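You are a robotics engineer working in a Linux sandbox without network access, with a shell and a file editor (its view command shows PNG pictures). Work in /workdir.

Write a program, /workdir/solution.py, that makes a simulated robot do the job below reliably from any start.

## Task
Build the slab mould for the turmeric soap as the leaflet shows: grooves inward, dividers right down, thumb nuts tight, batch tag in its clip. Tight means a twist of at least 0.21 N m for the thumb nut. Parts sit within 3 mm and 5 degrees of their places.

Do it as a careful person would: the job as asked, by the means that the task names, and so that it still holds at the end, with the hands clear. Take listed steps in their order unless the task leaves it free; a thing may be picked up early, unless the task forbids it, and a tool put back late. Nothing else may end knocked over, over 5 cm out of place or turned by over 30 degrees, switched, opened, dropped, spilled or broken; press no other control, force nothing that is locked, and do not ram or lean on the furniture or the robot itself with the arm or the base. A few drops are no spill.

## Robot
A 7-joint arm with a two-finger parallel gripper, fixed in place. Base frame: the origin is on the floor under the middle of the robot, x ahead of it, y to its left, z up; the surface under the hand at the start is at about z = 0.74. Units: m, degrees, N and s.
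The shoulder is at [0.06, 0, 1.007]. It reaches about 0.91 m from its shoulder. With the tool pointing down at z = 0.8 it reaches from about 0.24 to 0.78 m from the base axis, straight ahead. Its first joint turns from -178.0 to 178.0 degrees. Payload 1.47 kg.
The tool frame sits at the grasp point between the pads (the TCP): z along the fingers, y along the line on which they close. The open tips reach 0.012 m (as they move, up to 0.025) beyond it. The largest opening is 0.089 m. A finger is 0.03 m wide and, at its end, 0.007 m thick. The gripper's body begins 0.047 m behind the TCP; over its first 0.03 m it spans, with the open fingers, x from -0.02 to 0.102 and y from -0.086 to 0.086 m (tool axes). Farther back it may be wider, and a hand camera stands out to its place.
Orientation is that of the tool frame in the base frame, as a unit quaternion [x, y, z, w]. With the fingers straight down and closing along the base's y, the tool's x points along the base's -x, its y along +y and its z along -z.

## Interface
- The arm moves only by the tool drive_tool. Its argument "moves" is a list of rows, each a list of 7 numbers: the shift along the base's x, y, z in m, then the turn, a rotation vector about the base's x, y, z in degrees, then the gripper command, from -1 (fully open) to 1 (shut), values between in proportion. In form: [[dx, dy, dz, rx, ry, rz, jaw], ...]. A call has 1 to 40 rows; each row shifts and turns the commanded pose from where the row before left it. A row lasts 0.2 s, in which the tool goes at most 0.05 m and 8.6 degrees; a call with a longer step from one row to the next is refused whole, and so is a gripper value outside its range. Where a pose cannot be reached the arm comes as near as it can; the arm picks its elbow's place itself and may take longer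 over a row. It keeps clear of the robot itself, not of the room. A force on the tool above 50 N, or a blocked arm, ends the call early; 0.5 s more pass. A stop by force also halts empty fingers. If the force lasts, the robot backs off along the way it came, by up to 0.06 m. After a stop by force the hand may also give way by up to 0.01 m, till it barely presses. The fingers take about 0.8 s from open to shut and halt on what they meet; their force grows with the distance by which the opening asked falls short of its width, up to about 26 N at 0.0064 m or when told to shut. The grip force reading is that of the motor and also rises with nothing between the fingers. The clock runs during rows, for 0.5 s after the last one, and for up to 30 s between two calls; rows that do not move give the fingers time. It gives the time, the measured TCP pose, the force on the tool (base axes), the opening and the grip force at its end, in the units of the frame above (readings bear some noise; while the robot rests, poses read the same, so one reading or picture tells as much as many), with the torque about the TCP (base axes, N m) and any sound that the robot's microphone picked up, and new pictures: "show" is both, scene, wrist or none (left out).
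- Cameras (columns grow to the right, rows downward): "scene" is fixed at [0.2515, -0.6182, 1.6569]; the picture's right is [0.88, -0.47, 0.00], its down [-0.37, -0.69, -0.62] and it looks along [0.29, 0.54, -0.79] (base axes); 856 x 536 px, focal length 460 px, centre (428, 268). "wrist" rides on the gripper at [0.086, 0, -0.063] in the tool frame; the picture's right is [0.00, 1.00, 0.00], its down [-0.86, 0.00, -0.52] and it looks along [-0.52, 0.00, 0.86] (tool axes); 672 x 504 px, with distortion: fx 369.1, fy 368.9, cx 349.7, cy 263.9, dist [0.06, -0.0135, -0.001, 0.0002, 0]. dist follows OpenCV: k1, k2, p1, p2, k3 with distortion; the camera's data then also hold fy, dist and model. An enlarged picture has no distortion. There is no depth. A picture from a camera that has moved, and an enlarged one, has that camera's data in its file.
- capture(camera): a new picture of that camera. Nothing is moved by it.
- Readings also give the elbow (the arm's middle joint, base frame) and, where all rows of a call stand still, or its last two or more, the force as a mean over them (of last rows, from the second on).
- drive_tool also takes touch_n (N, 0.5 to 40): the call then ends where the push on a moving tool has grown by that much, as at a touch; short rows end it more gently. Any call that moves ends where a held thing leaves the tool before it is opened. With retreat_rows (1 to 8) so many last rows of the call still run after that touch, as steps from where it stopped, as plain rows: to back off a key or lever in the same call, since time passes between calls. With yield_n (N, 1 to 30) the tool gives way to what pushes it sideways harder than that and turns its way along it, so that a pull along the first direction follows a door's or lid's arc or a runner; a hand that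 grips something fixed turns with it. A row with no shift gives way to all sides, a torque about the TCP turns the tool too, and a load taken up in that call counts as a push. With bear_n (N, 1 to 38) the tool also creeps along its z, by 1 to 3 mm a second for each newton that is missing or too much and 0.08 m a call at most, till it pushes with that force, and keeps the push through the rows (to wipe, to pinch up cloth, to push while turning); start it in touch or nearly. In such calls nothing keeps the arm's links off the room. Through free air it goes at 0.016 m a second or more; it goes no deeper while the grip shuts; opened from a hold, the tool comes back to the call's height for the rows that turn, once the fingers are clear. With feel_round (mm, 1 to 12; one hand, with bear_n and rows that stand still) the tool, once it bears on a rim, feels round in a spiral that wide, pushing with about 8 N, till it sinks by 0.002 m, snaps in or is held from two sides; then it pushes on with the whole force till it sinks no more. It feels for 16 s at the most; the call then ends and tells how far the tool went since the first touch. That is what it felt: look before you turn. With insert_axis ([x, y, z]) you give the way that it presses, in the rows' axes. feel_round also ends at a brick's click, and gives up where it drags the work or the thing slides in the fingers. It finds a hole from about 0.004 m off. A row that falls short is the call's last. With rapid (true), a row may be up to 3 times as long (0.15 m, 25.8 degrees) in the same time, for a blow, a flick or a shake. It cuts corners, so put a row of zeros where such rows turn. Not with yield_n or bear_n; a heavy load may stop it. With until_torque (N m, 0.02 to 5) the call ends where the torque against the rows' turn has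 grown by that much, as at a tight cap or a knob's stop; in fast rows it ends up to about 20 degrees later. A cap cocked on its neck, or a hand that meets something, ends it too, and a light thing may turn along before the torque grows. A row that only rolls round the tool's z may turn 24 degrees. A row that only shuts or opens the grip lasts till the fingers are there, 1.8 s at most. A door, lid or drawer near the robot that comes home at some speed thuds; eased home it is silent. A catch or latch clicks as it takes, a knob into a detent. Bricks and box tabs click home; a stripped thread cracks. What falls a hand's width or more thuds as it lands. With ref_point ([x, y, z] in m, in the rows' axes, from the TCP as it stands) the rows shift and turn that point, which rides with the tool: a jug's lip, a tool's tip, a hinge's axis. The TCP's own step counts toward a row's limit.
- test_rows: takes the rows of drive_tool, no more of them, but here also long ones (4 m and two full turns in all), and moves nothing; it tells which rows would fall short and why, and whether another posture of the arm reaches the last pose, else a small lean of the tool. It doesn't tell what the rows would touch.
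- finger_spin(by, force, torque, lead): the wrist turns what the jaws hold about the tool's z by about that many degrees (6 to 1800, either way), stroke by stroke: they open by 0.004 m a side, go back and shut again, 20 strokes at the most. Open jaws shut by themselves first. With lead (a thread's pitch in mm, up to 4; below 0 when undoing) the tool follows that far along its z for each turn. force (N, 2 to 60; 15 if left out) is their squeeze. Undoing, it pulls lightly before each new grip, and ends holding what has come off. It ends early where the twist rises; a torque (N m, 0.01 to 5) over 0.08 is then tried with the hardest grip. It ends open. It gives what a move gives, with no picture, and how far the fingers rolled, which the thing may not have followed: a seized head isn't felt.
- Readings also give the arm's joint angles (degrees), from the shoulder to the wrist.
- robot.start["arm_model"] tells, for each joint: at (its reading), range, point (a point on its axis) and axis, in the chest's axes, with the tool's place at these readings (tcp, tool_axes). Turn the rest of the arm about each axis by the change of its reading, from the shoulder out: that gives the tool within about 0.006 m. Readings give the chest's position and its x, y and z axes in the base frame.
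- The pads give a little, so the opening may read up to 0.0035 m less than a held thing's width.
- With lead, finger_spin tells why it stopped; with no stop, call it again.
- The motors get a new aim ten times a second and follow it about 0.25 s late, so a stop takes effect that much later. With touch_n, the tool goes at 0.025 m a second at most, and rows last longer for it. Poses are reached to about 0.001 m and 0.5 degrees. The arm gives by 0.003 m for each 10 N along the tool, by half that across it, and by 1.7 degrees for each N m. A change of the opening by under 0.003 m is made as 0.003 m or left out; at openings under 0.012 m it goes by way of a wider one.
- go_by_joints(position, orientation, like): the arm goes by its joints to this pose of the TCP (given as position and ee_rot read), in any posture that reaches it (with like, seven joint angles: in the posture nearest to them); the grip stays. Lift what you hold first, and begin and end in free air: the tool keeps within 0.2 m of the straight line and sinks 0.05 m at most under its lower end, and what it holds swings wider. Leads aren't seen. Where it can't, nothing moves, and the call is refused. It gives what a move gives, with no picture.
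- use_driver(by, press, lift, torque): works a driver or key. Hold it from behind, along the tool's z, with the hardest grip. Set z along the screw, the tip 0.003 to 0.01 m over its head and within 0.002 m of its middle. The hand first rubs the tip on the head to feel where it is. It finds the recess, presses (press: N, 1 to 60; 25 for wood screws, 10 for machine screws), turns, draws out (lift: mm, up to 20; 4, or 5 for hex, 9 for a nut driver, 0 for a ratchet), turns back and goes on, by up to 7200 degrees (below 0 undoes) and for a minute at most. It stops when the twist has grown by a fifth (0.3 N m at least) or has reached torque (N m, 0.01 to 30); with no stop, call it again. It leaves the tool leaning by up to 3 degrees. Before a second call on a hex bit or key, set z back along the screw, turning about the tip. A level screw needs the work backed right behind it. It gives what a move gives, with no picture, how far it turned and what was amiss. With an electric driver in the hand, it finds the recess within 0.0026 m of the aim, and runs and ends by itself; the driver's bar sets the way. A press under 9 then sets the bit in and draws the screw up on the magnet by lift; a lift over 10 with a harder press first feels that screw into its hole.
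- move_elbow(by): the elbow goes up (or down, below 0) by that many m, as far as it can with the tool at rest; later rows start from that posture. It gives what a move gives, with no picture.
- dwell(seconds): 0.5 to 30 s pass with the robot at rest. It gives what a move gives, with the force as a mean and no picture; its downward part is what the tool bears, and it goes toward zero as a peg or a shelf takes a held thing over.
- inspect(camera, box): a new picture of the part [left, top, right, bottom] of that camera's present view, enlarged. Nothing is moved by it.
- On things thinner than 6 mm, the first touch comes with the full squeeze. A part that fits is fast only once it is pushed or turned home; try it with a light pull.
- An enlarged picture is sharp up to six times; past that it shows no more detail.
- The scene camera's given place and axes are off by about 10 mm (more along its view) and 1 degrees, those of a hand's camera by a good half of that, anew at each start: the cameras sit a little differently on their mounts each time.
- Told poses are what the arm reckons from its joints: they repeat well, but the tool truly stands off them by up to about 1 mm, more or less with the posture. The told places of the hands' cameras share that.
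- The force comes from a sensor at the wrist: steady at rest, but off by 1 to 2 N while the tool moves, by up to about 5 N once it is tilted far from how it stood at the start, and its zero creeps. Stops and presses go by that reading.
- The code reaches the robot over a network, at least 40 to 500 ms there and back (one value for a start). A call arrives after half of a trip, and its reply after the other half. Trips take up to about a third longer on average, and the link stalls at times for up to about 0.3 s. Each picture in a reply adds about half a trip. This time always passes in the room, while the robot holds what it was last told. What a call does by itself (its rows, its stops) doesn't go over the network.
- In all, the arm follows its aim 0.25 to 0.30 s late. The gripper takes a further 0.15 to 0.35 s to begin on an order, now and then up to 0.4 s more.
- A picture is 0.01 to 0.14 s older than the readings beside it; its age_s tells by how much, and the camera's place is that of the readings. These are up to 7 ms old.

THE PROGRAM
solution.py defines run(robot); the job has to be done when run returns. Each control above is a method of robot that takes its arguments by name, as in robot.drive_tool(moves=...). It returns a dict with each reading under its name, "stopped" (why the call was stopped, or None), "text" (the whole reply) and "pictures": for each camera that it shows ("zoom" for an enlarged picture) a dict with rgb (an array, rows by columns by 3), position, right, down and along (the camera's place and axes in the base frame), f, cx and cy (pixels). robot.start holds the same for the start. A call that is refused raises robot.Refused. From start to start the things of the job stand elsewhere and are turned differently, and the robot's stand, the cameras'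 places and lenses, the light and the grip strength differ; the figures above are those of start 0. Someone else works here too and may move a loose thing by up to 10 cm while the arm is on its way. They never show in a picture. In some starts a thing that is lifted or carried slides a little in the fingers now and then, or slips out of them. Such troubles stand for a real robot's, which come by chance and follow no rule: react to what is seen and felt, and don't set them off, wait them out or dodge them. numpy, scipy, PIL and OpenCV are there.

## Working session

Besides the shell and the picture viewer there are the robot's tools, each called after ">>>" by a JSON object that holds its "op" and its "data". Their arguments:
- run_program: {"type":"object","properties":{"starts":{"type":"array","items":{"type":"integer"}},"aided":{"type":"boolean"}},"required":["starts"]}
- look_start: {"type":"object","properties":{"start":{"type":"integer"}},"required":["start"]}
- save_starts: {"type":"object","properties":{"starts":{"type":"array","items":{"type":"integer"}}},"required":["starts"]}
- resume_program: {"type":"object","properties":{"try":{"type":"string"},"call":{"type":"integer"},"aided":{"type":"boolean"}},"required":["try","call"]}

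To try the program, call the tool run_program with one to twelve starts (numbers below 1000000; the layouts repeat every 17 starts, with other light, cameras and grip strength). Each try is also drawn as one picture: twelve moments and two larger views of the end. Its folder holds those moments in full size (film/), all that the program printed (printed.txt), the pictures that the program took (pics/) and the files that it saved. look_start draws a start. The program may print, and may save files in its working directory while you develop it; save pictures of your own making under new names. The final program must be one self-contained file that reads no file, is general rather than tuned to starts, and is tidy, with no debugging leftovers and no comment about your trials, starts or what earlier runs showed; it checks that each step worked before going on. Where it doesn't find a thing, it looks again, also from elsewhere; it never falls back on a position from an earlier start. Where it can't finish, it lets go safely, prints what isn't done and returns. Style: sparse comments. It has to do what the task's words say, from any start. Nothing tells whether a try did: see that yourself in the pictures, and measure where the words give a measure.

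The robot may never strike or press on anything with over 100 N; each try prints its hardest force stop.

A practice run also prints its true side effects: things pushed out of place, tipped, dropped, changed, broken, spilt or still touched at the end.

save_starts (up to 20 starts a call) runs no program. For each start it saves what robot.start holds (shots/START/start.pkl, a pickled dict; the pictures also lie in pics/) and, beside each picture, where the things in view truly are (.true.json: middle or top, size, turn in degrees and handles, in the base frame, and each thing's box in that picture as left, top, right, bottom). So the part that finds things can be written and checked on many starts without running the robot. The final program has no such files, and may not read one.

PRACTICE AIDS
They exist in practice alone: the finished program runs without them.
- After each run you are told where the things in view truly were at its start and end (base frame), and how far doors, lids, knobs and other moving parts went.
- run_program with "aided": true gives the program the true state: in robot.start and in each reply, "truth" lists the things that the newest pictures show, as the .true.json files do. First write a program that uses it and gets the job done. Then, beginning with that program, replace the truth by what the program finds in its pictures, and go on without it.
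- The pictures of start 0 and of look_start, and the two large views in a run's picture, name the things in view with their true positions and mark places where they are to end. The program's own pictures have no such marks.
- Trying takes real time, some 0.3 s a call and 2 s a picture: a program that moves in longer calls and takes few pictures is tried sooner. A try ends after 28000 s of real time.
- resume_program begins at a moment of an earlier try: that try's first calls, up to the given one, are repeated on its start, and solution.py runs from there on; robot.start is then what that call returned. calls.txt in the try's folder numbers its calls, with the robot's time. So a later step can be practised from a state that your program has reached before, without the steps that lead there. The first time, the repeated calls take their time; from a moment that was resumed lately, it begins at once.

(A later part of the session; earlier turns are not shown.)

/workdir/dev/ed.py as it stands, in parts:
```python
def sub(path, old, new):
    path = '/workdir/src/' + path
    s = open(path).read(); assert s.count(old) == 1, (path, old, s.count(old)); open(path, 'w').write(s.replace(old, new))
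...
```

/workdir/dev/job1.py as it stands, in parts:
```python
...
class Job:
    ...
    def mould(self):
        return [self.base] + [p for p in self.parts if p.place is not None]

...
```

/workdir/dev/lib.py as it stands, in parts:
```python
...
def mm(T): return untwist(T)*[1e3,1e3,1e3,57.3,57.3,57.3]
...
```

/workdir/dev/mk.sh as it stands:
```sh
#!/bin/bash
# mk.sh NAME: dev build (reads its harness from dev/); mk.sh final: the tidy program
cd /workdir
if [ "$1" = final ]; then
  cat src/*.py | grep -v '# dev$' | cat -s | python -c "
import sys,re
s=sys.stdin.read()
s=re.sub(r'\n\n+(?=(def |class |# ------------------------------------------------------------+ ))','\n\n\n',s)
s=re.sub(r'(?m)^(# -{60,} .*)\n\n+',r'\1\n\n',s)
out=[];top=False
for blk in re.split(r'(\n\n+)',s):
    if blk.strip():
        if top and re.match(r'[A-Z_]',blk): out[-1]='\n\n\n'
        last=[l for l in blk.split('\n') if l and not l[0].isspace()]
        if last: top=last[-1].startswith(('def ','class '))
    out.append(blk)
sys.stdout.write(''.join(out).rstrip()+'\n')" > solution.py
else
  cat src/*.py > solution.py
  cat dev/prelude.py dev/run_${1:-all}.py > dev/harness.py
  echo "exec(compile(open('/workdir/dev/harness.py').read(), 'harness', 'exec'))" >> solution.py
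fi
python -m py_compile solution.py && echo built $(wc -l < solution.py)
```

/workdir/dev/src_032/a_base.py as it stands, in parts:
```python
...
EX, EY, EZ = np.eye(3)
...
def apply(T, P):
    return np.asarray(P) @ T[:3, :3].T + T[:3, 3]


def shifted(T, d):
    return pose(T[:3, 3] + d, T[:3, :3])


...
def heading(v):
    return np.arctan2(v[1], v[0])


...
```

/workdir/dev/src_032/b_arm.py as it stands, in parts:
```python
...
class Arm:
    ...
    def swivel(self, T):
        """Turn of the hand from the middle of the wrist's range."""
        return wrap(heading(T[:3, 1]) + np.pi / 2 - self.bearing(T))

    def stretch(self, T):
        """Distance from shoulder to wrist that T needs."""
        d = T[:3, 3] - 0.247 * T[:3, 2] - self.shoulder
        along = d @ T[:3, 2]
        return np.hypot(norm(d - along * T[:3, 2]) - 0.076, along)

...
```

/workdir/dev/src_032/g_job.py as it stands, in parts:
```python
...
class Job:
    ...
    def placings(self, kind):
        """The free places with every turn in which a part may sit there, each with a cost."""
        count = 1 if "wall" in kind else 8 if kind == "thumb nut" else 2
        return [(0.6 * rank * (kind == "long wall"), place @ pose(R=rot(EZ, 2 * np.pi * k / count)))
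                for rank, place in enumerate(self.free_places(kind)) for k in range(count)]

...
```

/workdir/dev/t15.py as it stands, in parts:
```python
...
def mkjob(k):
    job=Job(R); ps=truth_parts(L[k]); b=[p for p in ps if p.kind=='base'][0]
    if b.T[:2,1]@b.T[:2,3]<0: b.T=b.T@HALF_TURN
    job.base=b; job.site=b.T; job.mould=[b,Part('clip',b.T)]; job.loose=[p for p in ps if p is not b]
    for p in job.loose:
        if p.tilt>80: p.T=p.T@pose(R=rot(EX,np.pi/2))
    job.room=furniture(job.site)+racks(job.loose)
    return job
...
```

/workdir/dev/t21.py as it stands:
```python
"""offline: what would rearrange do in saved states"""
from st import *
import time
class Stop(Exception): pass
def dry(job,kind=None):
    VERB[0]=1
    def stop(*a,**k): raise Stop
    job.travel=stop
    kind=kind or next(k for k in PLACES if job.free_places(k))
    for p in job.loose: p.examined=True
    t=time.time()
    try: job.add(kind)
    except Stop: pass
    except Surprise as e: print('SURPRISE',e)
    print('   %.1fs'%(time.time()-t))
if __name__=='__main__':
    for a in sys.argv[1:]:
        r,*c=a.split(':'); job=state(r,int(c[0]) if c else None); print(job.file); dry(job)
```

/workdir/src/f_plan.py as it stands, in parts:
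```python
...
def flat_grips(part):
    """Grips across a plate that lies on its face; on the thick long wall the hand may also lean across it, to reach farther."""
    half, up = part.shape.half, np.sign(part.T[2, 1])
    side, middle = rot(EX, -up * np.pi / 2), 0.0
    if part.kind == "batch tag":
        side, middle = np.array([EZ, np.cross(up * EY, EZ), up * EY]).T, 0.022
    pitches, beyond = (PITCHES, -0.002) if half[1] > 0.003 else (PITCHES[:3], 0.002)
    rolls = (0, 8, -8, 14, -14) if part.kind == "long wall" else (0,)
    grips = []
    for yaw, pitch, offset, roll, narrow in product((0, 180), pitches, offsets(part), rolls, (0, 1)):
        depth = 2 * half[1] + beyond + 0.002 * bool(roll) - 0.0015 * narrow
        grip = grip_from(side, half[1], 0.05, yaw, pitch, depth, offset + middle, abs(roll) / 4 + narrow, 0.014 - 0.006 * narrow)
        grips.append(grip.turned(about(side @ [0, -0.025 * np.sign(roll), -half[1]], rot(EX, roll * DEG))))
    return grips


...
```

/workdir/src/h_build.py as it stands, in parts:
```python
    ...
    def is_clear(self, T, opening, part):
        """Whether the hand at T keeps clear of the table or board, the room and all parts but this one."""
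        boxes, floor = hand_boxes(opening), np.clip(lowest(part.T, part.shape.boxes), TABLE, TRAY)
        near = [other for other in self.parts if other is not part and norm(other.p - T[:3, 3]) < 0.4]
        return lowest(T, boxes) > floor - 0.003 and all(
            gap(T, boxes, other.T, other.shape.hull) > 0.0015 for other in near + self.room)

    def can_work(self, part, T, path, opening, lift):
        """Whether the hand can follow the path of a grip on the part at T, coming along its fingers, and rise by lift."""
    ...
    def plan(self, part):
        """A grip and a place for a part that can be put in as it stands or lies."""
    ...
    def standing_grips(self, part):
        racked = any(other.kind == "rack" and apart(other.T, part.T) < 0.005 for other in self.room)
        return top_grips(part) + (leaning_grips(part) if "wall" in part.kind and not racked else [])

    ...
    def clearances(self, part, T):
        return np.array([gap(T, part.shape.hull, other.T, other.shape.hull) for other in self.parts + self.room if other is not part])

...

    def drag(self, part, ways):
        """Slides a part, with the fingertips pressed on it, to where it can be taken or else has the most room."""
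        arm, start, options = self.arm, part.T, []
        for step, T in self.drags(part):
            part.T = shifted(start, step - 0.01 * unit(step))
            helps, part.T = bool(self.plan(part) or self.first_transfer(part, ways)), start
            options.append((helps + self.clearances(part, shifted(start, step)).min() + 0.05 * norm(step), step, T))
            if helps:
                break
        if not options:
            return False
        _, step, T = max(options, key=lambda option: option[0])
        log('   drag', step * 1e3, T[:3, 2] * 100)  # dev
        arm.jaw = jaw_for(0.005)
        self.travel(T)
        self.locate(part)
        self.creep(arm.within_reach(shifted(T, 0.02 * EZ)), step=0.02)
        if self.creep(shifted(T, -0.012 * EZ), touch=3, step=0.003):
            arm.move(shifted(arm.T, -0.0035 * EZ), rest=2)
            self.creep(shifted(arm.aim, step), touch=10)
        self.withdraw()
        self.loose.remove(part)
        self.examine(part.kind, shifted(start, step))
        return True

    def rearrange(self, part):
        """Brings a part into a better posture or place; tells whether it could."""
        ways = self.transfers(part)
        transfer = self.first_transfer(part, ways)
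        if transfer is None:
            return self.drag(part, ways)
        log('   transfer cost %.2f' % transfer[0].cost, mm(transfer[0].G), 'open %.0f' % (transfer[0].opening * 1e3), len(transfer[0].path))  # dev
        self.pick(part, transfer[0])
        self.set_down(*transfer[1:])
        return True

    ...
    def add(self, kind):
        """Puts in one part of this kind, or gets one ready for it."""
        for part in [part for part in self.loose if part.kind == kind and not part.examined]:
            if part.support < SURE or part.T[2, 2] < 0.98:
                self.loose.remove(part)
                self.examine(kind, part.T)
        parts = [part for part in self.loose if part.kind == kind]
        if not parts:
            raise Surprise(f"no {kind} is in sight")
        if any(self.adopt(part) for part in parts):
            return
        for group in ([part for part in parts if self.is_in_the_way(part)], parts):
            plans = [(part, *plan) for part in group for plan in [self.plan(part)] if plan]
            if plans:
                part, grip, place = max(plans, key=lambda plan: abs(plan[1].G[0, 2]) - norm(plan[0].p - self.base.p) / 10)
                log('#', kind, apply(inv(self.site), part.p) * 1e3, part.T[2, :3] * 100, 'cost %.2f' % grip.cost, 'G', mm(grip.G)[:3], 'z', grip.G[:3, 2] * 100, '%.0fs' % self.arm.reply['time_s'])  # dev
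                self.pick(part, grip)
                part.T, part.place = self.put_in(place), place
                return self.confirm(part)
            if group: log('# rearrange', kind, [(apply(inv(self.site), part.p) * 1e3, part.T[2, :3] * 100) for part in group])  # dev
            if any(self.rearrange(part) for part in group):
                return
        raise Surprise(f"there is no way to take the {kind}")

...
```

```bash
cd /workdir/dev; python - <<'E'
from ed import *
sub('h_build.py','''    def drag(self, part, ways):
        """Slides a part, with the fingertips pressed on it, to where it can be taken or else has the most room."""''','''    def drag(self, part, ways, last_resort):
        """Slides a part, with the fingertips pressed on it, to where it can be taken; as a last resort, to where it has most room."""''')
sub('h_build.py','''            options.append((helps + self.clearances(part, shifted(start, step)).min() + 0.05 * norm(step), step, T))
''','''            if helps or last_resort:
                options.append((helps + self.clearances(part, shifted(start, step)).min() + 0.05 * norm(step), step, T))
''')
sub('h_build.py','def rearrange(self, part):','def rearrange(self, part, last_resort):')
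sub('h_build.py','return self.drag(part, ways)','return self.drag(part, ways, last_resort)')
sub('h_build.py','any(self.rearrange(part) for part in group)','any(self.rearrange(part, group is parts) for part in group)')
E
python t21.py 032_start134 032_start155:887 032_start155:958 | cut -c1-200; grep -n "rearrange\|\.drag(" run_*.py | head; cat run_all.py; cat t15.py | head -40
```

```text
/workdir/runs/032_start134/s1117.pkl
# rearrange cross divider [(array([184.68,  56.52, -13.12]), array([-0.08, 98.42, 17.7 ]))]
   shelves 1
   drag [-169.7    10.07    0.  ] [  -0.   -0. -100.]
   1.2s
/workdir/runs/032_start155/s887.pkl
# rearrange cross divider [(array([182.57,  20.14,  -3.71]), array([  0.1 , -96.46,  26.39]))]
   shelves 12
   transfer cost 1.00 [  0.   -19.9    0.   -90.01  -0.    -0.  ] open 58 1
   0.5s
/workdir/runs/032_start155/s958.pkl
# rearrange cross divider [(array([182.7 ,  19.98,  -4.17]), array([ -0.02, -96.44,  26.43]))]
   shelves 1
   transfer cost 1.00 [  -0.    -19.9     0.     -0.   -127.29 -127.29] open 58 1
   0.5s
run_drag.py:17:            try: log('# drag', job.drag(part, job.transfers(part)), [p.p * 1e3 for p in job.loose + [part] if p.kind == 'long wall'])
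run_nut.py:9:            log('# rearrange', part.p * 1e3); log(job.rearrange(part), mm(job.grip.G)); spy_on(job, 'nut', job.loose[-1].p)
run_nut.py:19:                    log('# rearrange', part.p * 1e3, part.T[2, :3]); log(job.rearrange(part), mm(job.grip.G)); spy_on(job, 'nut', job.loose[-1].p)
def run(robot):
    job = Job(Spy(robot))
    try:
        job.build(); job.overview(); log('DONE %.0fs' % job.arm.reply['time_s'], usage())
    except Exception:
        log(traceback.format_exc().strip())
from lib import *
import time
L=pickle.load(open('dev/layouts.pkl','rb'))
class R: start=pickle.load(open('shots/0/start.pkl','rb'))
def mkjob(k):
    job=Job(R); ps=truth_parts(L[k]); b=[p for p in ps if p.kind=='base'][0]
    if b.T[:2,1]@b.T[:2,3]<0: b.T=b.T@HALF_TURN
    job.base=b; job.site=b.T; job.mould=[b,Part('clip',b.T)]; job.loose=[p for p in ps if p is not b]
    for p in job.loose:
        if p.tilt>80: p.T=p.T@pose(R=rot(EX,np.pi/2))
    job.room=furniture(job.site)+racks(job.loose)
    return job
if __name__=='__main__':
  for k in map(int,sys.argv[1:]) if len(sys.argv)>1 else L:
    job=mkjob(k); out='%2d'%k; t0=time.time()
    for kind in PLACES:
        for p in sorted([p for p in job.loose if p.kind==kind],key=lambda p:norm(p.p-job.base.p)):
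            pl=job.plan(p); nm=kind[0]+kind.split()[1][0]
            if pl:
                g,place=pl; z=g.G[:3,2]; lean=np.degrees(norm(rotvec((inv(g.G)@g.path[0])[:3,:3])))
                out+=' %s%.0f'%(nm,np.degrees(np.arcsin(z[0])))+('L%.0f'%lean if lean>1 else '')+('c%.1f'%(g.cost-3*abs(np.arcsin(z[0]))) if g.cost-3*abs(np.arcsin(z[0]))>.01 else '')
            else: out+=' %s:NONE'%nm; place=job.free_places(kind)[0]
            job.loose.remove(p); p.T=job.base.T@place; p.place=place; job.mould.append(p)
    print(out,'%.0fs'%(time.time()-t0))
```

```bash
cd /workdir; python - <<'E'
import sys; sys.path.insert(0,'dev')
from ed import *
sub('f_plan.py','0.014 - 0.006 * narrow','0.014 - 0.008 * narrow')
E
python dev/t15.py 2>&1 | cut -c1-200; (cd dev; python t21.py 032_start134 032_start155:887 | cut -c1-150); dev/mk.sh all; rm -rf runs/01[0-7]_* ; df -h /workdir | tail -1
```

```text
 0 lw0 lw10L8c2.5 sw0c0.4 sw10c0.4 ld0 ld0 cd10c0.4 cd0 cd0 cd0 cb0c1.0 cb0 tn0 tn0 bt0 1s
 1 lw0 lw0c0.4 sw0 sw0 ld0 ld0 cd0 cd0 cd0 cd0 cb0c1.0 cb0 tn0 tn0 bt0 1s
 2 lw0 lw10c0.4 sw0 sw0 ld0 ld0 cd0 cd0 cd0 cd0 cb0c1.0 cb0 tn0 tn-0 bt0 1s
 3 lw-10 lw-45c0.8 sw0 sw0 ld0 ld0 cd0 cd0 cd0 cd0 cb0c1.0 cb0 tn0 tn0 bt0 1s
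 4 lw0 lw:NONE sw0c0.4 sw10c0.4 ld0 ld0 cd0c0.4 cd0c0.4 cd0 cd0 cb0c1.0 cb0 tn0 tn0 bt0 1s
 5 lw0 lw-10c0.4 sw0 sw0 ld0 ld0 cd10 cd10 cd0 cd0 cb0c1.0 cb0 tn0 tn0 bt0 1s
 6 lw-10 lw-20c0.4 sw0 sw0 ld0 ld0 cd0 cd0 cd0 cd0 cb0c1.0 cb0 tn-0 tn0 bt0 1s
 7 lw0 lw-10c0.7 sw0 sw0 ld0 ld0 cd0 cd0 cd0 cd0 cb0c1.0 cb0 tn0 tn-0 bt0 1s
 8 lw0 lw0L15c3.4 sw0c0.4 sw10c0.4 ld0 ld0 cd0 cd0 cd0 cd0 cb0c1.0 cb0 tn0 tn0 bt0 1s
 9 lw0 lw0c0.4 sw10c0.4 sw:NONE ld0 ld0 cd0 cd0 cd0 cd10 cb0 cb-10 tn0 tn0 bt0 1s
10 lw0 lw0L15c3.4 sw0 sw0 ld0 ld0 cd0c0.4 cd10 cd0 cd0 cb0c1.0 cb0 tn0 tn0 bt0 1s
11 lw-10 lw:NONE sw0 sw0 ld0 ld0 cd0 cd0 cd0 cd0 cb0c1.0 cb0 tn0 tn0 bt0 1s
12 lw0 lw0L15c3.4 sw0 sw0 ld0 ld0 cd0 cd0 cd0 cd0 cb0c1.0 cb0 tn0 tn0 bt0 1s
13 lw0c0.4 lw-10c0.7 sw0 sw0 ld0 ld0 cd0 cd0 cd0 cd0 cb0c1.0 cb0 tn0 tn-0 bt0 1s
14 lw-28 lw-45c0.8 sw0 sw0 ld10 ld10c0.4 cd0 cd0 cd0 cd0 cb0c1.0 cb0 tn0 tn-0 bt0 1s
15 lw-10c0.4 sw0 sw0 ld0 ld0c0.4 cd10 cd10 cd0 cd0 cb0c1.0 cb0 tn0 tn0 tn0 bt0 1s
16 lw0 lw:NONE sw0 sw0 ld0 ld0 cd0 cd0 cd0 cd0 cb0c1.0 cb0 tn0 tn0 bt0 1s
/workdir/runs/032_start134/s1117.pkl
# rearrange cross divider [(array([184.68,  56.52, -13.12]), array([-0.08, 98.42, 17.7 ]))]
   shelves 1
   drag [-169.7    10.07    0.  ] [  -0.   -0. -100.]
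   1.2s
/workdir/runs/032_start155/s887.pkl
# rearrange cross divider [(array([182.57,  20.14,  -3.71]), array([  0.1 , -96.46,  26.39]))]
   shelves 12
   transfer cost 1.00 [  0.   -19.9    0.   -90.01  -0.    -0.  ] open 56 1
   0.5s
built 1973
/dev/vda        252G  4.2G   77G   6% /
```

```bash
cd /workdir; cat > /tmp/a.py <<'E'
import sys; sys.path.insert(0,'/workdir/dev')
from t15 import *
job=mkjob(9)
for p in job.loose: print(p.kind,apply(inv(job.site),p.p)*1e3,'%.0f'%np.degrees(heading((inv(job.site)@p.T)[:3,0])),p.tilt,'r %.2f'%norm(p.p[:2]))
E
python /tmp/a.py; python dev/sum.py 018_start26 018_start9 019 020 021 022 023 2>&1 | grep " L9 " | cut -c1-250
```

```text
batch tag [440.94 -95.45  29.  ] 89 0.0 r 0.70
clamp bar [-259.59  -40.97   -6.  ] -101 0.0 r 0.56
clamp bar [-540.73   45.9   -14.  ] -77 0.0 r 0.78
cross divider [230.69  72.99  13.  ] 89 0.0 r 0.71
cross divider [271.7   72.56  13.  ] 89 0.0 r 0.73
cross divider [312.71  72.13  13.  ] 89 0.0 r 0.75
cross divider [353.72  71.7   13.  ] 89 0.0 r 0.77
long divider [-343.34   25.     13.  ] 88 0.0 r 0.65
long divider [-305.36   23.67   13.  ] 88 0.0 r 0.64
long wall [-437.28   28.28   13.  ] -92 0.0 r 0.70
long wall [-387.31   26.53   13.  ] -92 0.0 r 0.68
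short wall [397.73  71.16  13.  ] 89 0.0 r 0.79
short wall [443.7   69.56  13.  ] 89 0.0 r 0.82
thumb nut [228.97 -62.03  -4.  ] -1 0.0 r 0.59
thumb nut [ 235.78 -182.34  -12.  ] -19 0.0 r 0.49
```

```bash
cd /workdir; ls runs | tr '\n' ' '; echo; python dev/sum.py 018 019 02 2>&1 | grep " L9 " | cut -c1-250; cat > /tmp/a.py <<'E'
import sys; sys.path.insert(0,'/workdir/dev')
from t15 import *
from t21 import dry
job=mkjob(9)
for kind,n in (('long wall',2),('short wall',1)):
    for p in sorted([p for p in job.loose if p.kind==kind],key=lambda p:norm(p.p-job.base.p))[:n]:
        place=job.plan(p)[1]; job.loose.remove(p); p.T=job.base.T@place; p.place=place; job.mould.append(p)
p=[p for p in job.loose if p.kind=='short wall'][0]
gs=job.standing_grips(p); arm=job.arm
ok=[g for g in gs if job.can_work(p,p.T,g.path,g.opening,.03)]
print(len(ok),[ (round(g.cost,1),mm(g.G)[:3],g.G[:3,2]) for g in sorted(ok,key=lambda g:g.cost)[:4]])
print([(job.base.T@pl)[:3,3] for _,pl in job.placings('short wall')], job.base.p)
for g in sorted(ok,key=lambda g:g.cost)[:6]:
    T=job.base.T@job.placings('short wall')[0][1]@g.G; print(arm.stretch(T),arm.stretch(shifted(T,.08*EZ)),np.degrees(arm.swivel(T)),job.is_clear(T,g.width+.008,p))
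dry(job)
E
python /tmp/a.py
```

```text
002_start5 003_start6 004_start6 005_start0 005_start11 005_start14 005_start15 005_start2 005_start3 005_start4 005_start7 005_start9 006_start14 007_start17 007_start19 007_start20 007_start21 007_start24 007_start26 007_start28 007_start32 008_start1 009_start1 009_start13 018_start102 018_start104 018_start105 018_start107 018_start109 018_start111 018_start112 018_start113 018_start114 018_start116 018_start118 018_start8 019_start113 019_start118 020_start113 021_start113 022_start113 023_start102 023_start116 024_start104 024_start2 025_start104 026_start122 026_start125 026_start127 026_start129 026_start134 026_start135 027_start139 027_start142 027_start144 027_start146 027_start151 028_start144 029_start134 030_start11 030_start4 031_start11 031_start4 032_start122 032_start125 032_start127 032_start129 032_start134 032_start135 032_start155 032_start160 
018_start111 L9 DONE 2182s |  | minchk 0.56 | [the fingers met something] tn:felt rearr:tn [the thumb nut has moved] tn:felt bt:recheck bt:notin
119 [(np.float64(1.4), array([-18.2 ,   0.  ,  17.43]), array([ 0.34, -0.  , -0.94])), (np.float64(1.5), array([-4.85,  0.  , 17.94]), array([ 0.47, -0.  , -0.88])), (np.float64(1.8), array([-33.2 ,   0.  ,  17.43]), array([ 0.34, -0.  , -0.94])), (np.float64(1.8), array([-19.57,   0.  ,  25.43]), array([ 0.34, -0.  , -0.94]))]
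[array([0.57, 0.06, 0.79])] [ 0.57 -0.05  0.76]
0.5455667608780194 0.5591151333138961 174.99153190579025 True
0.5674744247492485 0.5799782780327225 174.8622610076945 True
0.5604564450207377 0.5736538842782435 175.12917420748727 True
0.5477656337910948 0.5623999956289184 175.00440637340392 True
0.5823818259708049 0.594573126074576 175.00697959568538 True
0.5525717282821295 0.5654042667153032 174.70892748065583 True
# rearrange short wall [(array([443.7 ,  69.56,  13.  ]), array([  0.,   0., 100.]))]
   transfer cost 1.42 [-18.2    0.    17.43 177.28   0.    31.26] open 26 1
   0.5s
```

```bash
cd /workdir && ls && cat dev/mk.sh && wc -l src/*.py
```

```text
__pycache__
all.txt
dev
pics
runs
shots
solution.py
src
start0
#!/bin/bash
# mk.sh NAME: dev build (reads its harness from dev/); mk.sh final: the tidy program
cd /workdir
if [ "$1" = final ]; then
  cat src/*.py | grep -v '# dev$' | cat -s | python -c "
import sys,re
s=sys.stdin.read()
s=re.sub(r'\n\n+(?=(def |class |# ------------------------------------------------------------+ ))','\n\n\n',s)
s=re.sub(r'(?m)^(# -{60,} .*)\n\n+',r'\1\n\n',s)
out=[];top=False
for blk in re.split(r'(\n\n+)',s):
    if blk.strip():
        if top and re.match(r'[A-Z_]',blk): out[-1]='\n\n\n'
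        last=[l for l in blk.split('\n') if l and not l[0].isspace()]
        if last: top=last[-1].startswith(('def ','class '))
    out.append(blk)
sys.stdout.write(''.join(out).rstrip()+'\n')" > solution.py
else
  cat src/*.py > solution.py
  cat dev/prelude.py dev/run_${1:-all}.py > dev/harness.py
  echo "exec(compile(open('/workdir/dev/harness.py').read(), 'harness', 'exec'))" >> solution.py
fi
python -m py_compile solution.py && echo built $(wc -l < solution.py)
   89 src/a_base.py
  156 src/b_arm.py
  185 src/c_shapes.py
  224 src/d_edges.py
  311 src/e_find.py
  188 src/f_plan.py
  212 src/g_job.py
  590 src/h_build.py
   17 src/i_run.py
 1972 total
```

```bash
cd /workdir && dev/mk.sh all && cat dev/run_all.py && cat dev/prelude.py
```

```text
built 1973
def run(robot):
    job = Job(Spy(robot))
    try:
        job.build(); job.overview(); log('DONE %.0fs' % job.arm.reply['time_s'], usage())
    except Exception:
        log(traceback.format_exc().strip())


import pickle, traceback, time, sys
np.set_printoptions(precision=1, suppress=True, linewidth=170)
LOG = open('log.txt', 'w'); TRACE = open('trace.txt', 'w'); SHOTS = open('shots.pkl', 'wb'); COUNT = [0]; LIMIT = 2600
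def log(*a): print(*a, file=LOG, flush=True); print(*a, file=TRACE, flush=True)
def mm(T): return untwist(T) * [1e3, 1e3, 1e3, 57.3, 57.3, 57.3]
class Spy:
    def __init__(self, robot): self.r = robot; self.start = robot.start; self.Refused = robot.Refused; self.n = 0
    def __getattr__(self, name):
        def call(**k):
            r = getattr(self.r, name)(**k); self.n += 1
            if name not in ('inspect', 'capture'):
                f = sys._getframe(1); names = []
                while f and len(names) < 4: names.append(f.f_code.co_name); f = f.f_back
                z = Rotation.from_quat(r['ee_rot']).as_matrix()
                print('@%d %.0fs' % (self.n, r['time_s']), '<'.join(n for n in names if n not in ('drive', 'move')), np.array(r['position']) * 1e3, 'tilt', z[:2, 2] * 57.3, 'yaw %.1f' % (heading(z[:, 1]) * 57.3),
                      'F', np.array(r.get('mean force', r['wrist_force'])), 'M', np.array(r['ft_torque']) * 100, 'w %.1f' % (r['gripper_width'] * 1e3), (r['stopped'] or '')[:60], r.get('sound') or '', file=TRACE, flush=True)
            return r
        return call
def keep(job, reply):
    f = sys._getframe(2); name = f.f_code.co_name
    if name == 'peer': name = f.f_back.f_code.co_name
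    z = reply['pictures']['zoom']
    pickle.dump(dict(z, rgb=cv2.imencode('.jpg', np.asarray(z['rgb'], np.uint8), [cv2.IMWRITE_JPEG_QUALITY, 96, cv2.IMWRITE_JPEG_SAMPLING_FACTOR, cv2.IMWRITE_JPEG_SAMPLING_FACTOR_444])[1], name=name, T=job.arm.T, w=job.arm.opening, truth=reply.get('truth'), seat=job.lens.seat, cast=job.lens.cast,
                     j=job.arm.reply['joint angles'], t=job.arm.reply['time_s'], held=job.held and (job.held.kind, job.grip.G),
                     parts=[(p.kind, p.T.copy(), p.place) for p in job.parts]), SHOTS); SHOTS.flush()
    log('   [%d %s %.0fs]' % (COUNT[0], name, job.arm.reply['time_s'])); COUNT[0] += 1
    if job.arm.reply['time_s'] > LIMIT: raise RuntimeError('dev time limit')
def usage():
    import resource
    u = resource.getrusage(resource.RUSAGE_SELF); return 'cpu %.0fs mem %dMB' % (u.ru_utime + u.ru_stime, u.ru_maxrss // 1024)
def save_state(job, name='state'):
    P = lambda p: (p.kind, p.T, p.place, p.support, p.examined, None if p.kind in SHAPES else p.shape.boxes)
    a = job.arm
    pickle.dump(dict(lens=vars(job.lens), site=job.site, mould=[P(p) for p in job.mould], loose=[P(p) for p in job.loose], room=[P(p) for p in job.room],
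                     arm={k: v for k, v in vars(a).items() if k not in ('robot', 'reply')}), open(name + '.pkl', 'wb'))
    log('STATE', name, 'call', job.robot.n)
def load_state(robot, path):
    s = pickle.load(open(path, 'rb')); job = Job.__new__(Job); job.robot = Spy(robot); job.lens = Lens(); vars(job.lens).update(s['lens'])
    job.arm = Arm.__new__(Arm); vars(job.arm).update(s['arm']); job.arm.robot = job.robot; job.arm.reply = robot.start
    if apart(job.arm.aim, job.arm.T) > 0.004: job.arm.aim = job.arm.T
    def P(k, T, pl, sup, ex, boxes):
        p = Part(k, T, None if boxes is None else blocks(boxes)); p.place, p.support, p.examined = pl, sup, ex; return p
    job.mould, job.loose, job.room = ([P(*x) for x in s[k]] for k in ('mould', 'loose', 'room'))
    job.base, job.site = job.mould[0], s['site']; job.held = job.grip = job.taken_at = job.lost_at = None; job.failed = []
    return job
def spy_on(job, name, p, tag=''):
    """a zoomed scene picture round p, and the truth of the named thing nearest to p"""
    c = SCENE[0] = SCENE[0] or job.robot.capture(camera='scene')['pictures']['scene']
    d = np.array([c['right'], c['down'], c['along']]) @ (np.array(p) - c['position']); u, v = d[:2] / d[2] * c['f'] + [c['cx'], c['cy']]
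    r = job.robot.inspect(camera='scene', box=[int(u - 80), int(v - 55), int(u + 80), int(v + 55)])
    t = [t for t in r.get('truth') or [] if name in t['name']]
    t = t and min(t, key=lambda t: norm(np.array(t['centre']) - p))
    log('   TRUTH', tag, t and (np.array(t['centre']) * 1e3, t['yaw'], t.get('tilt', 0)), 'F', np.array(job.arm.reply['wrist_force']), 'w %.1f' % (job.arm.opening * 1e3))
SCENE = [None]
def force_drops(job, which, rng):
    """dev only: opens the fingers part way into the carries whose numbers are listed"""
    travel, pick, n = job.travel, job.pick, [0, False]
    def my_pick(part, grip, lift=0.03):
        pick(part, grip, lift)
        key = (part.kind, len(job.free_places(part.kind)))
        n[1] = lift > 0 and key in which and part.T[2, 2] > 0.9
        if n[1]: which.remove(key)
    def my_travel(T):
        if job.held and n[1]:
            n[1] = False; arm = job.arm
            start, end = job.raised(arm.aim), job.raised(T)
            poses = [arm.aim]
            for goal in [start] + [job.raised(P) for P in arm.line(start, end, 0.034, 7 * DEG)]: poses += arm.line(poses[-1], goal, 0.045, 8.4 * DEG)
            k = int(rng.integers(3, 8)); arm.drive(poses[1:k + 1]); arm.grip(job.grip.width + 0.01); arm.grip(0); log('# forced drop', job.held.kind, k); job.check_hold()
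        travel(T)
    job.travel, job.pick = my_travel, my_pick
```

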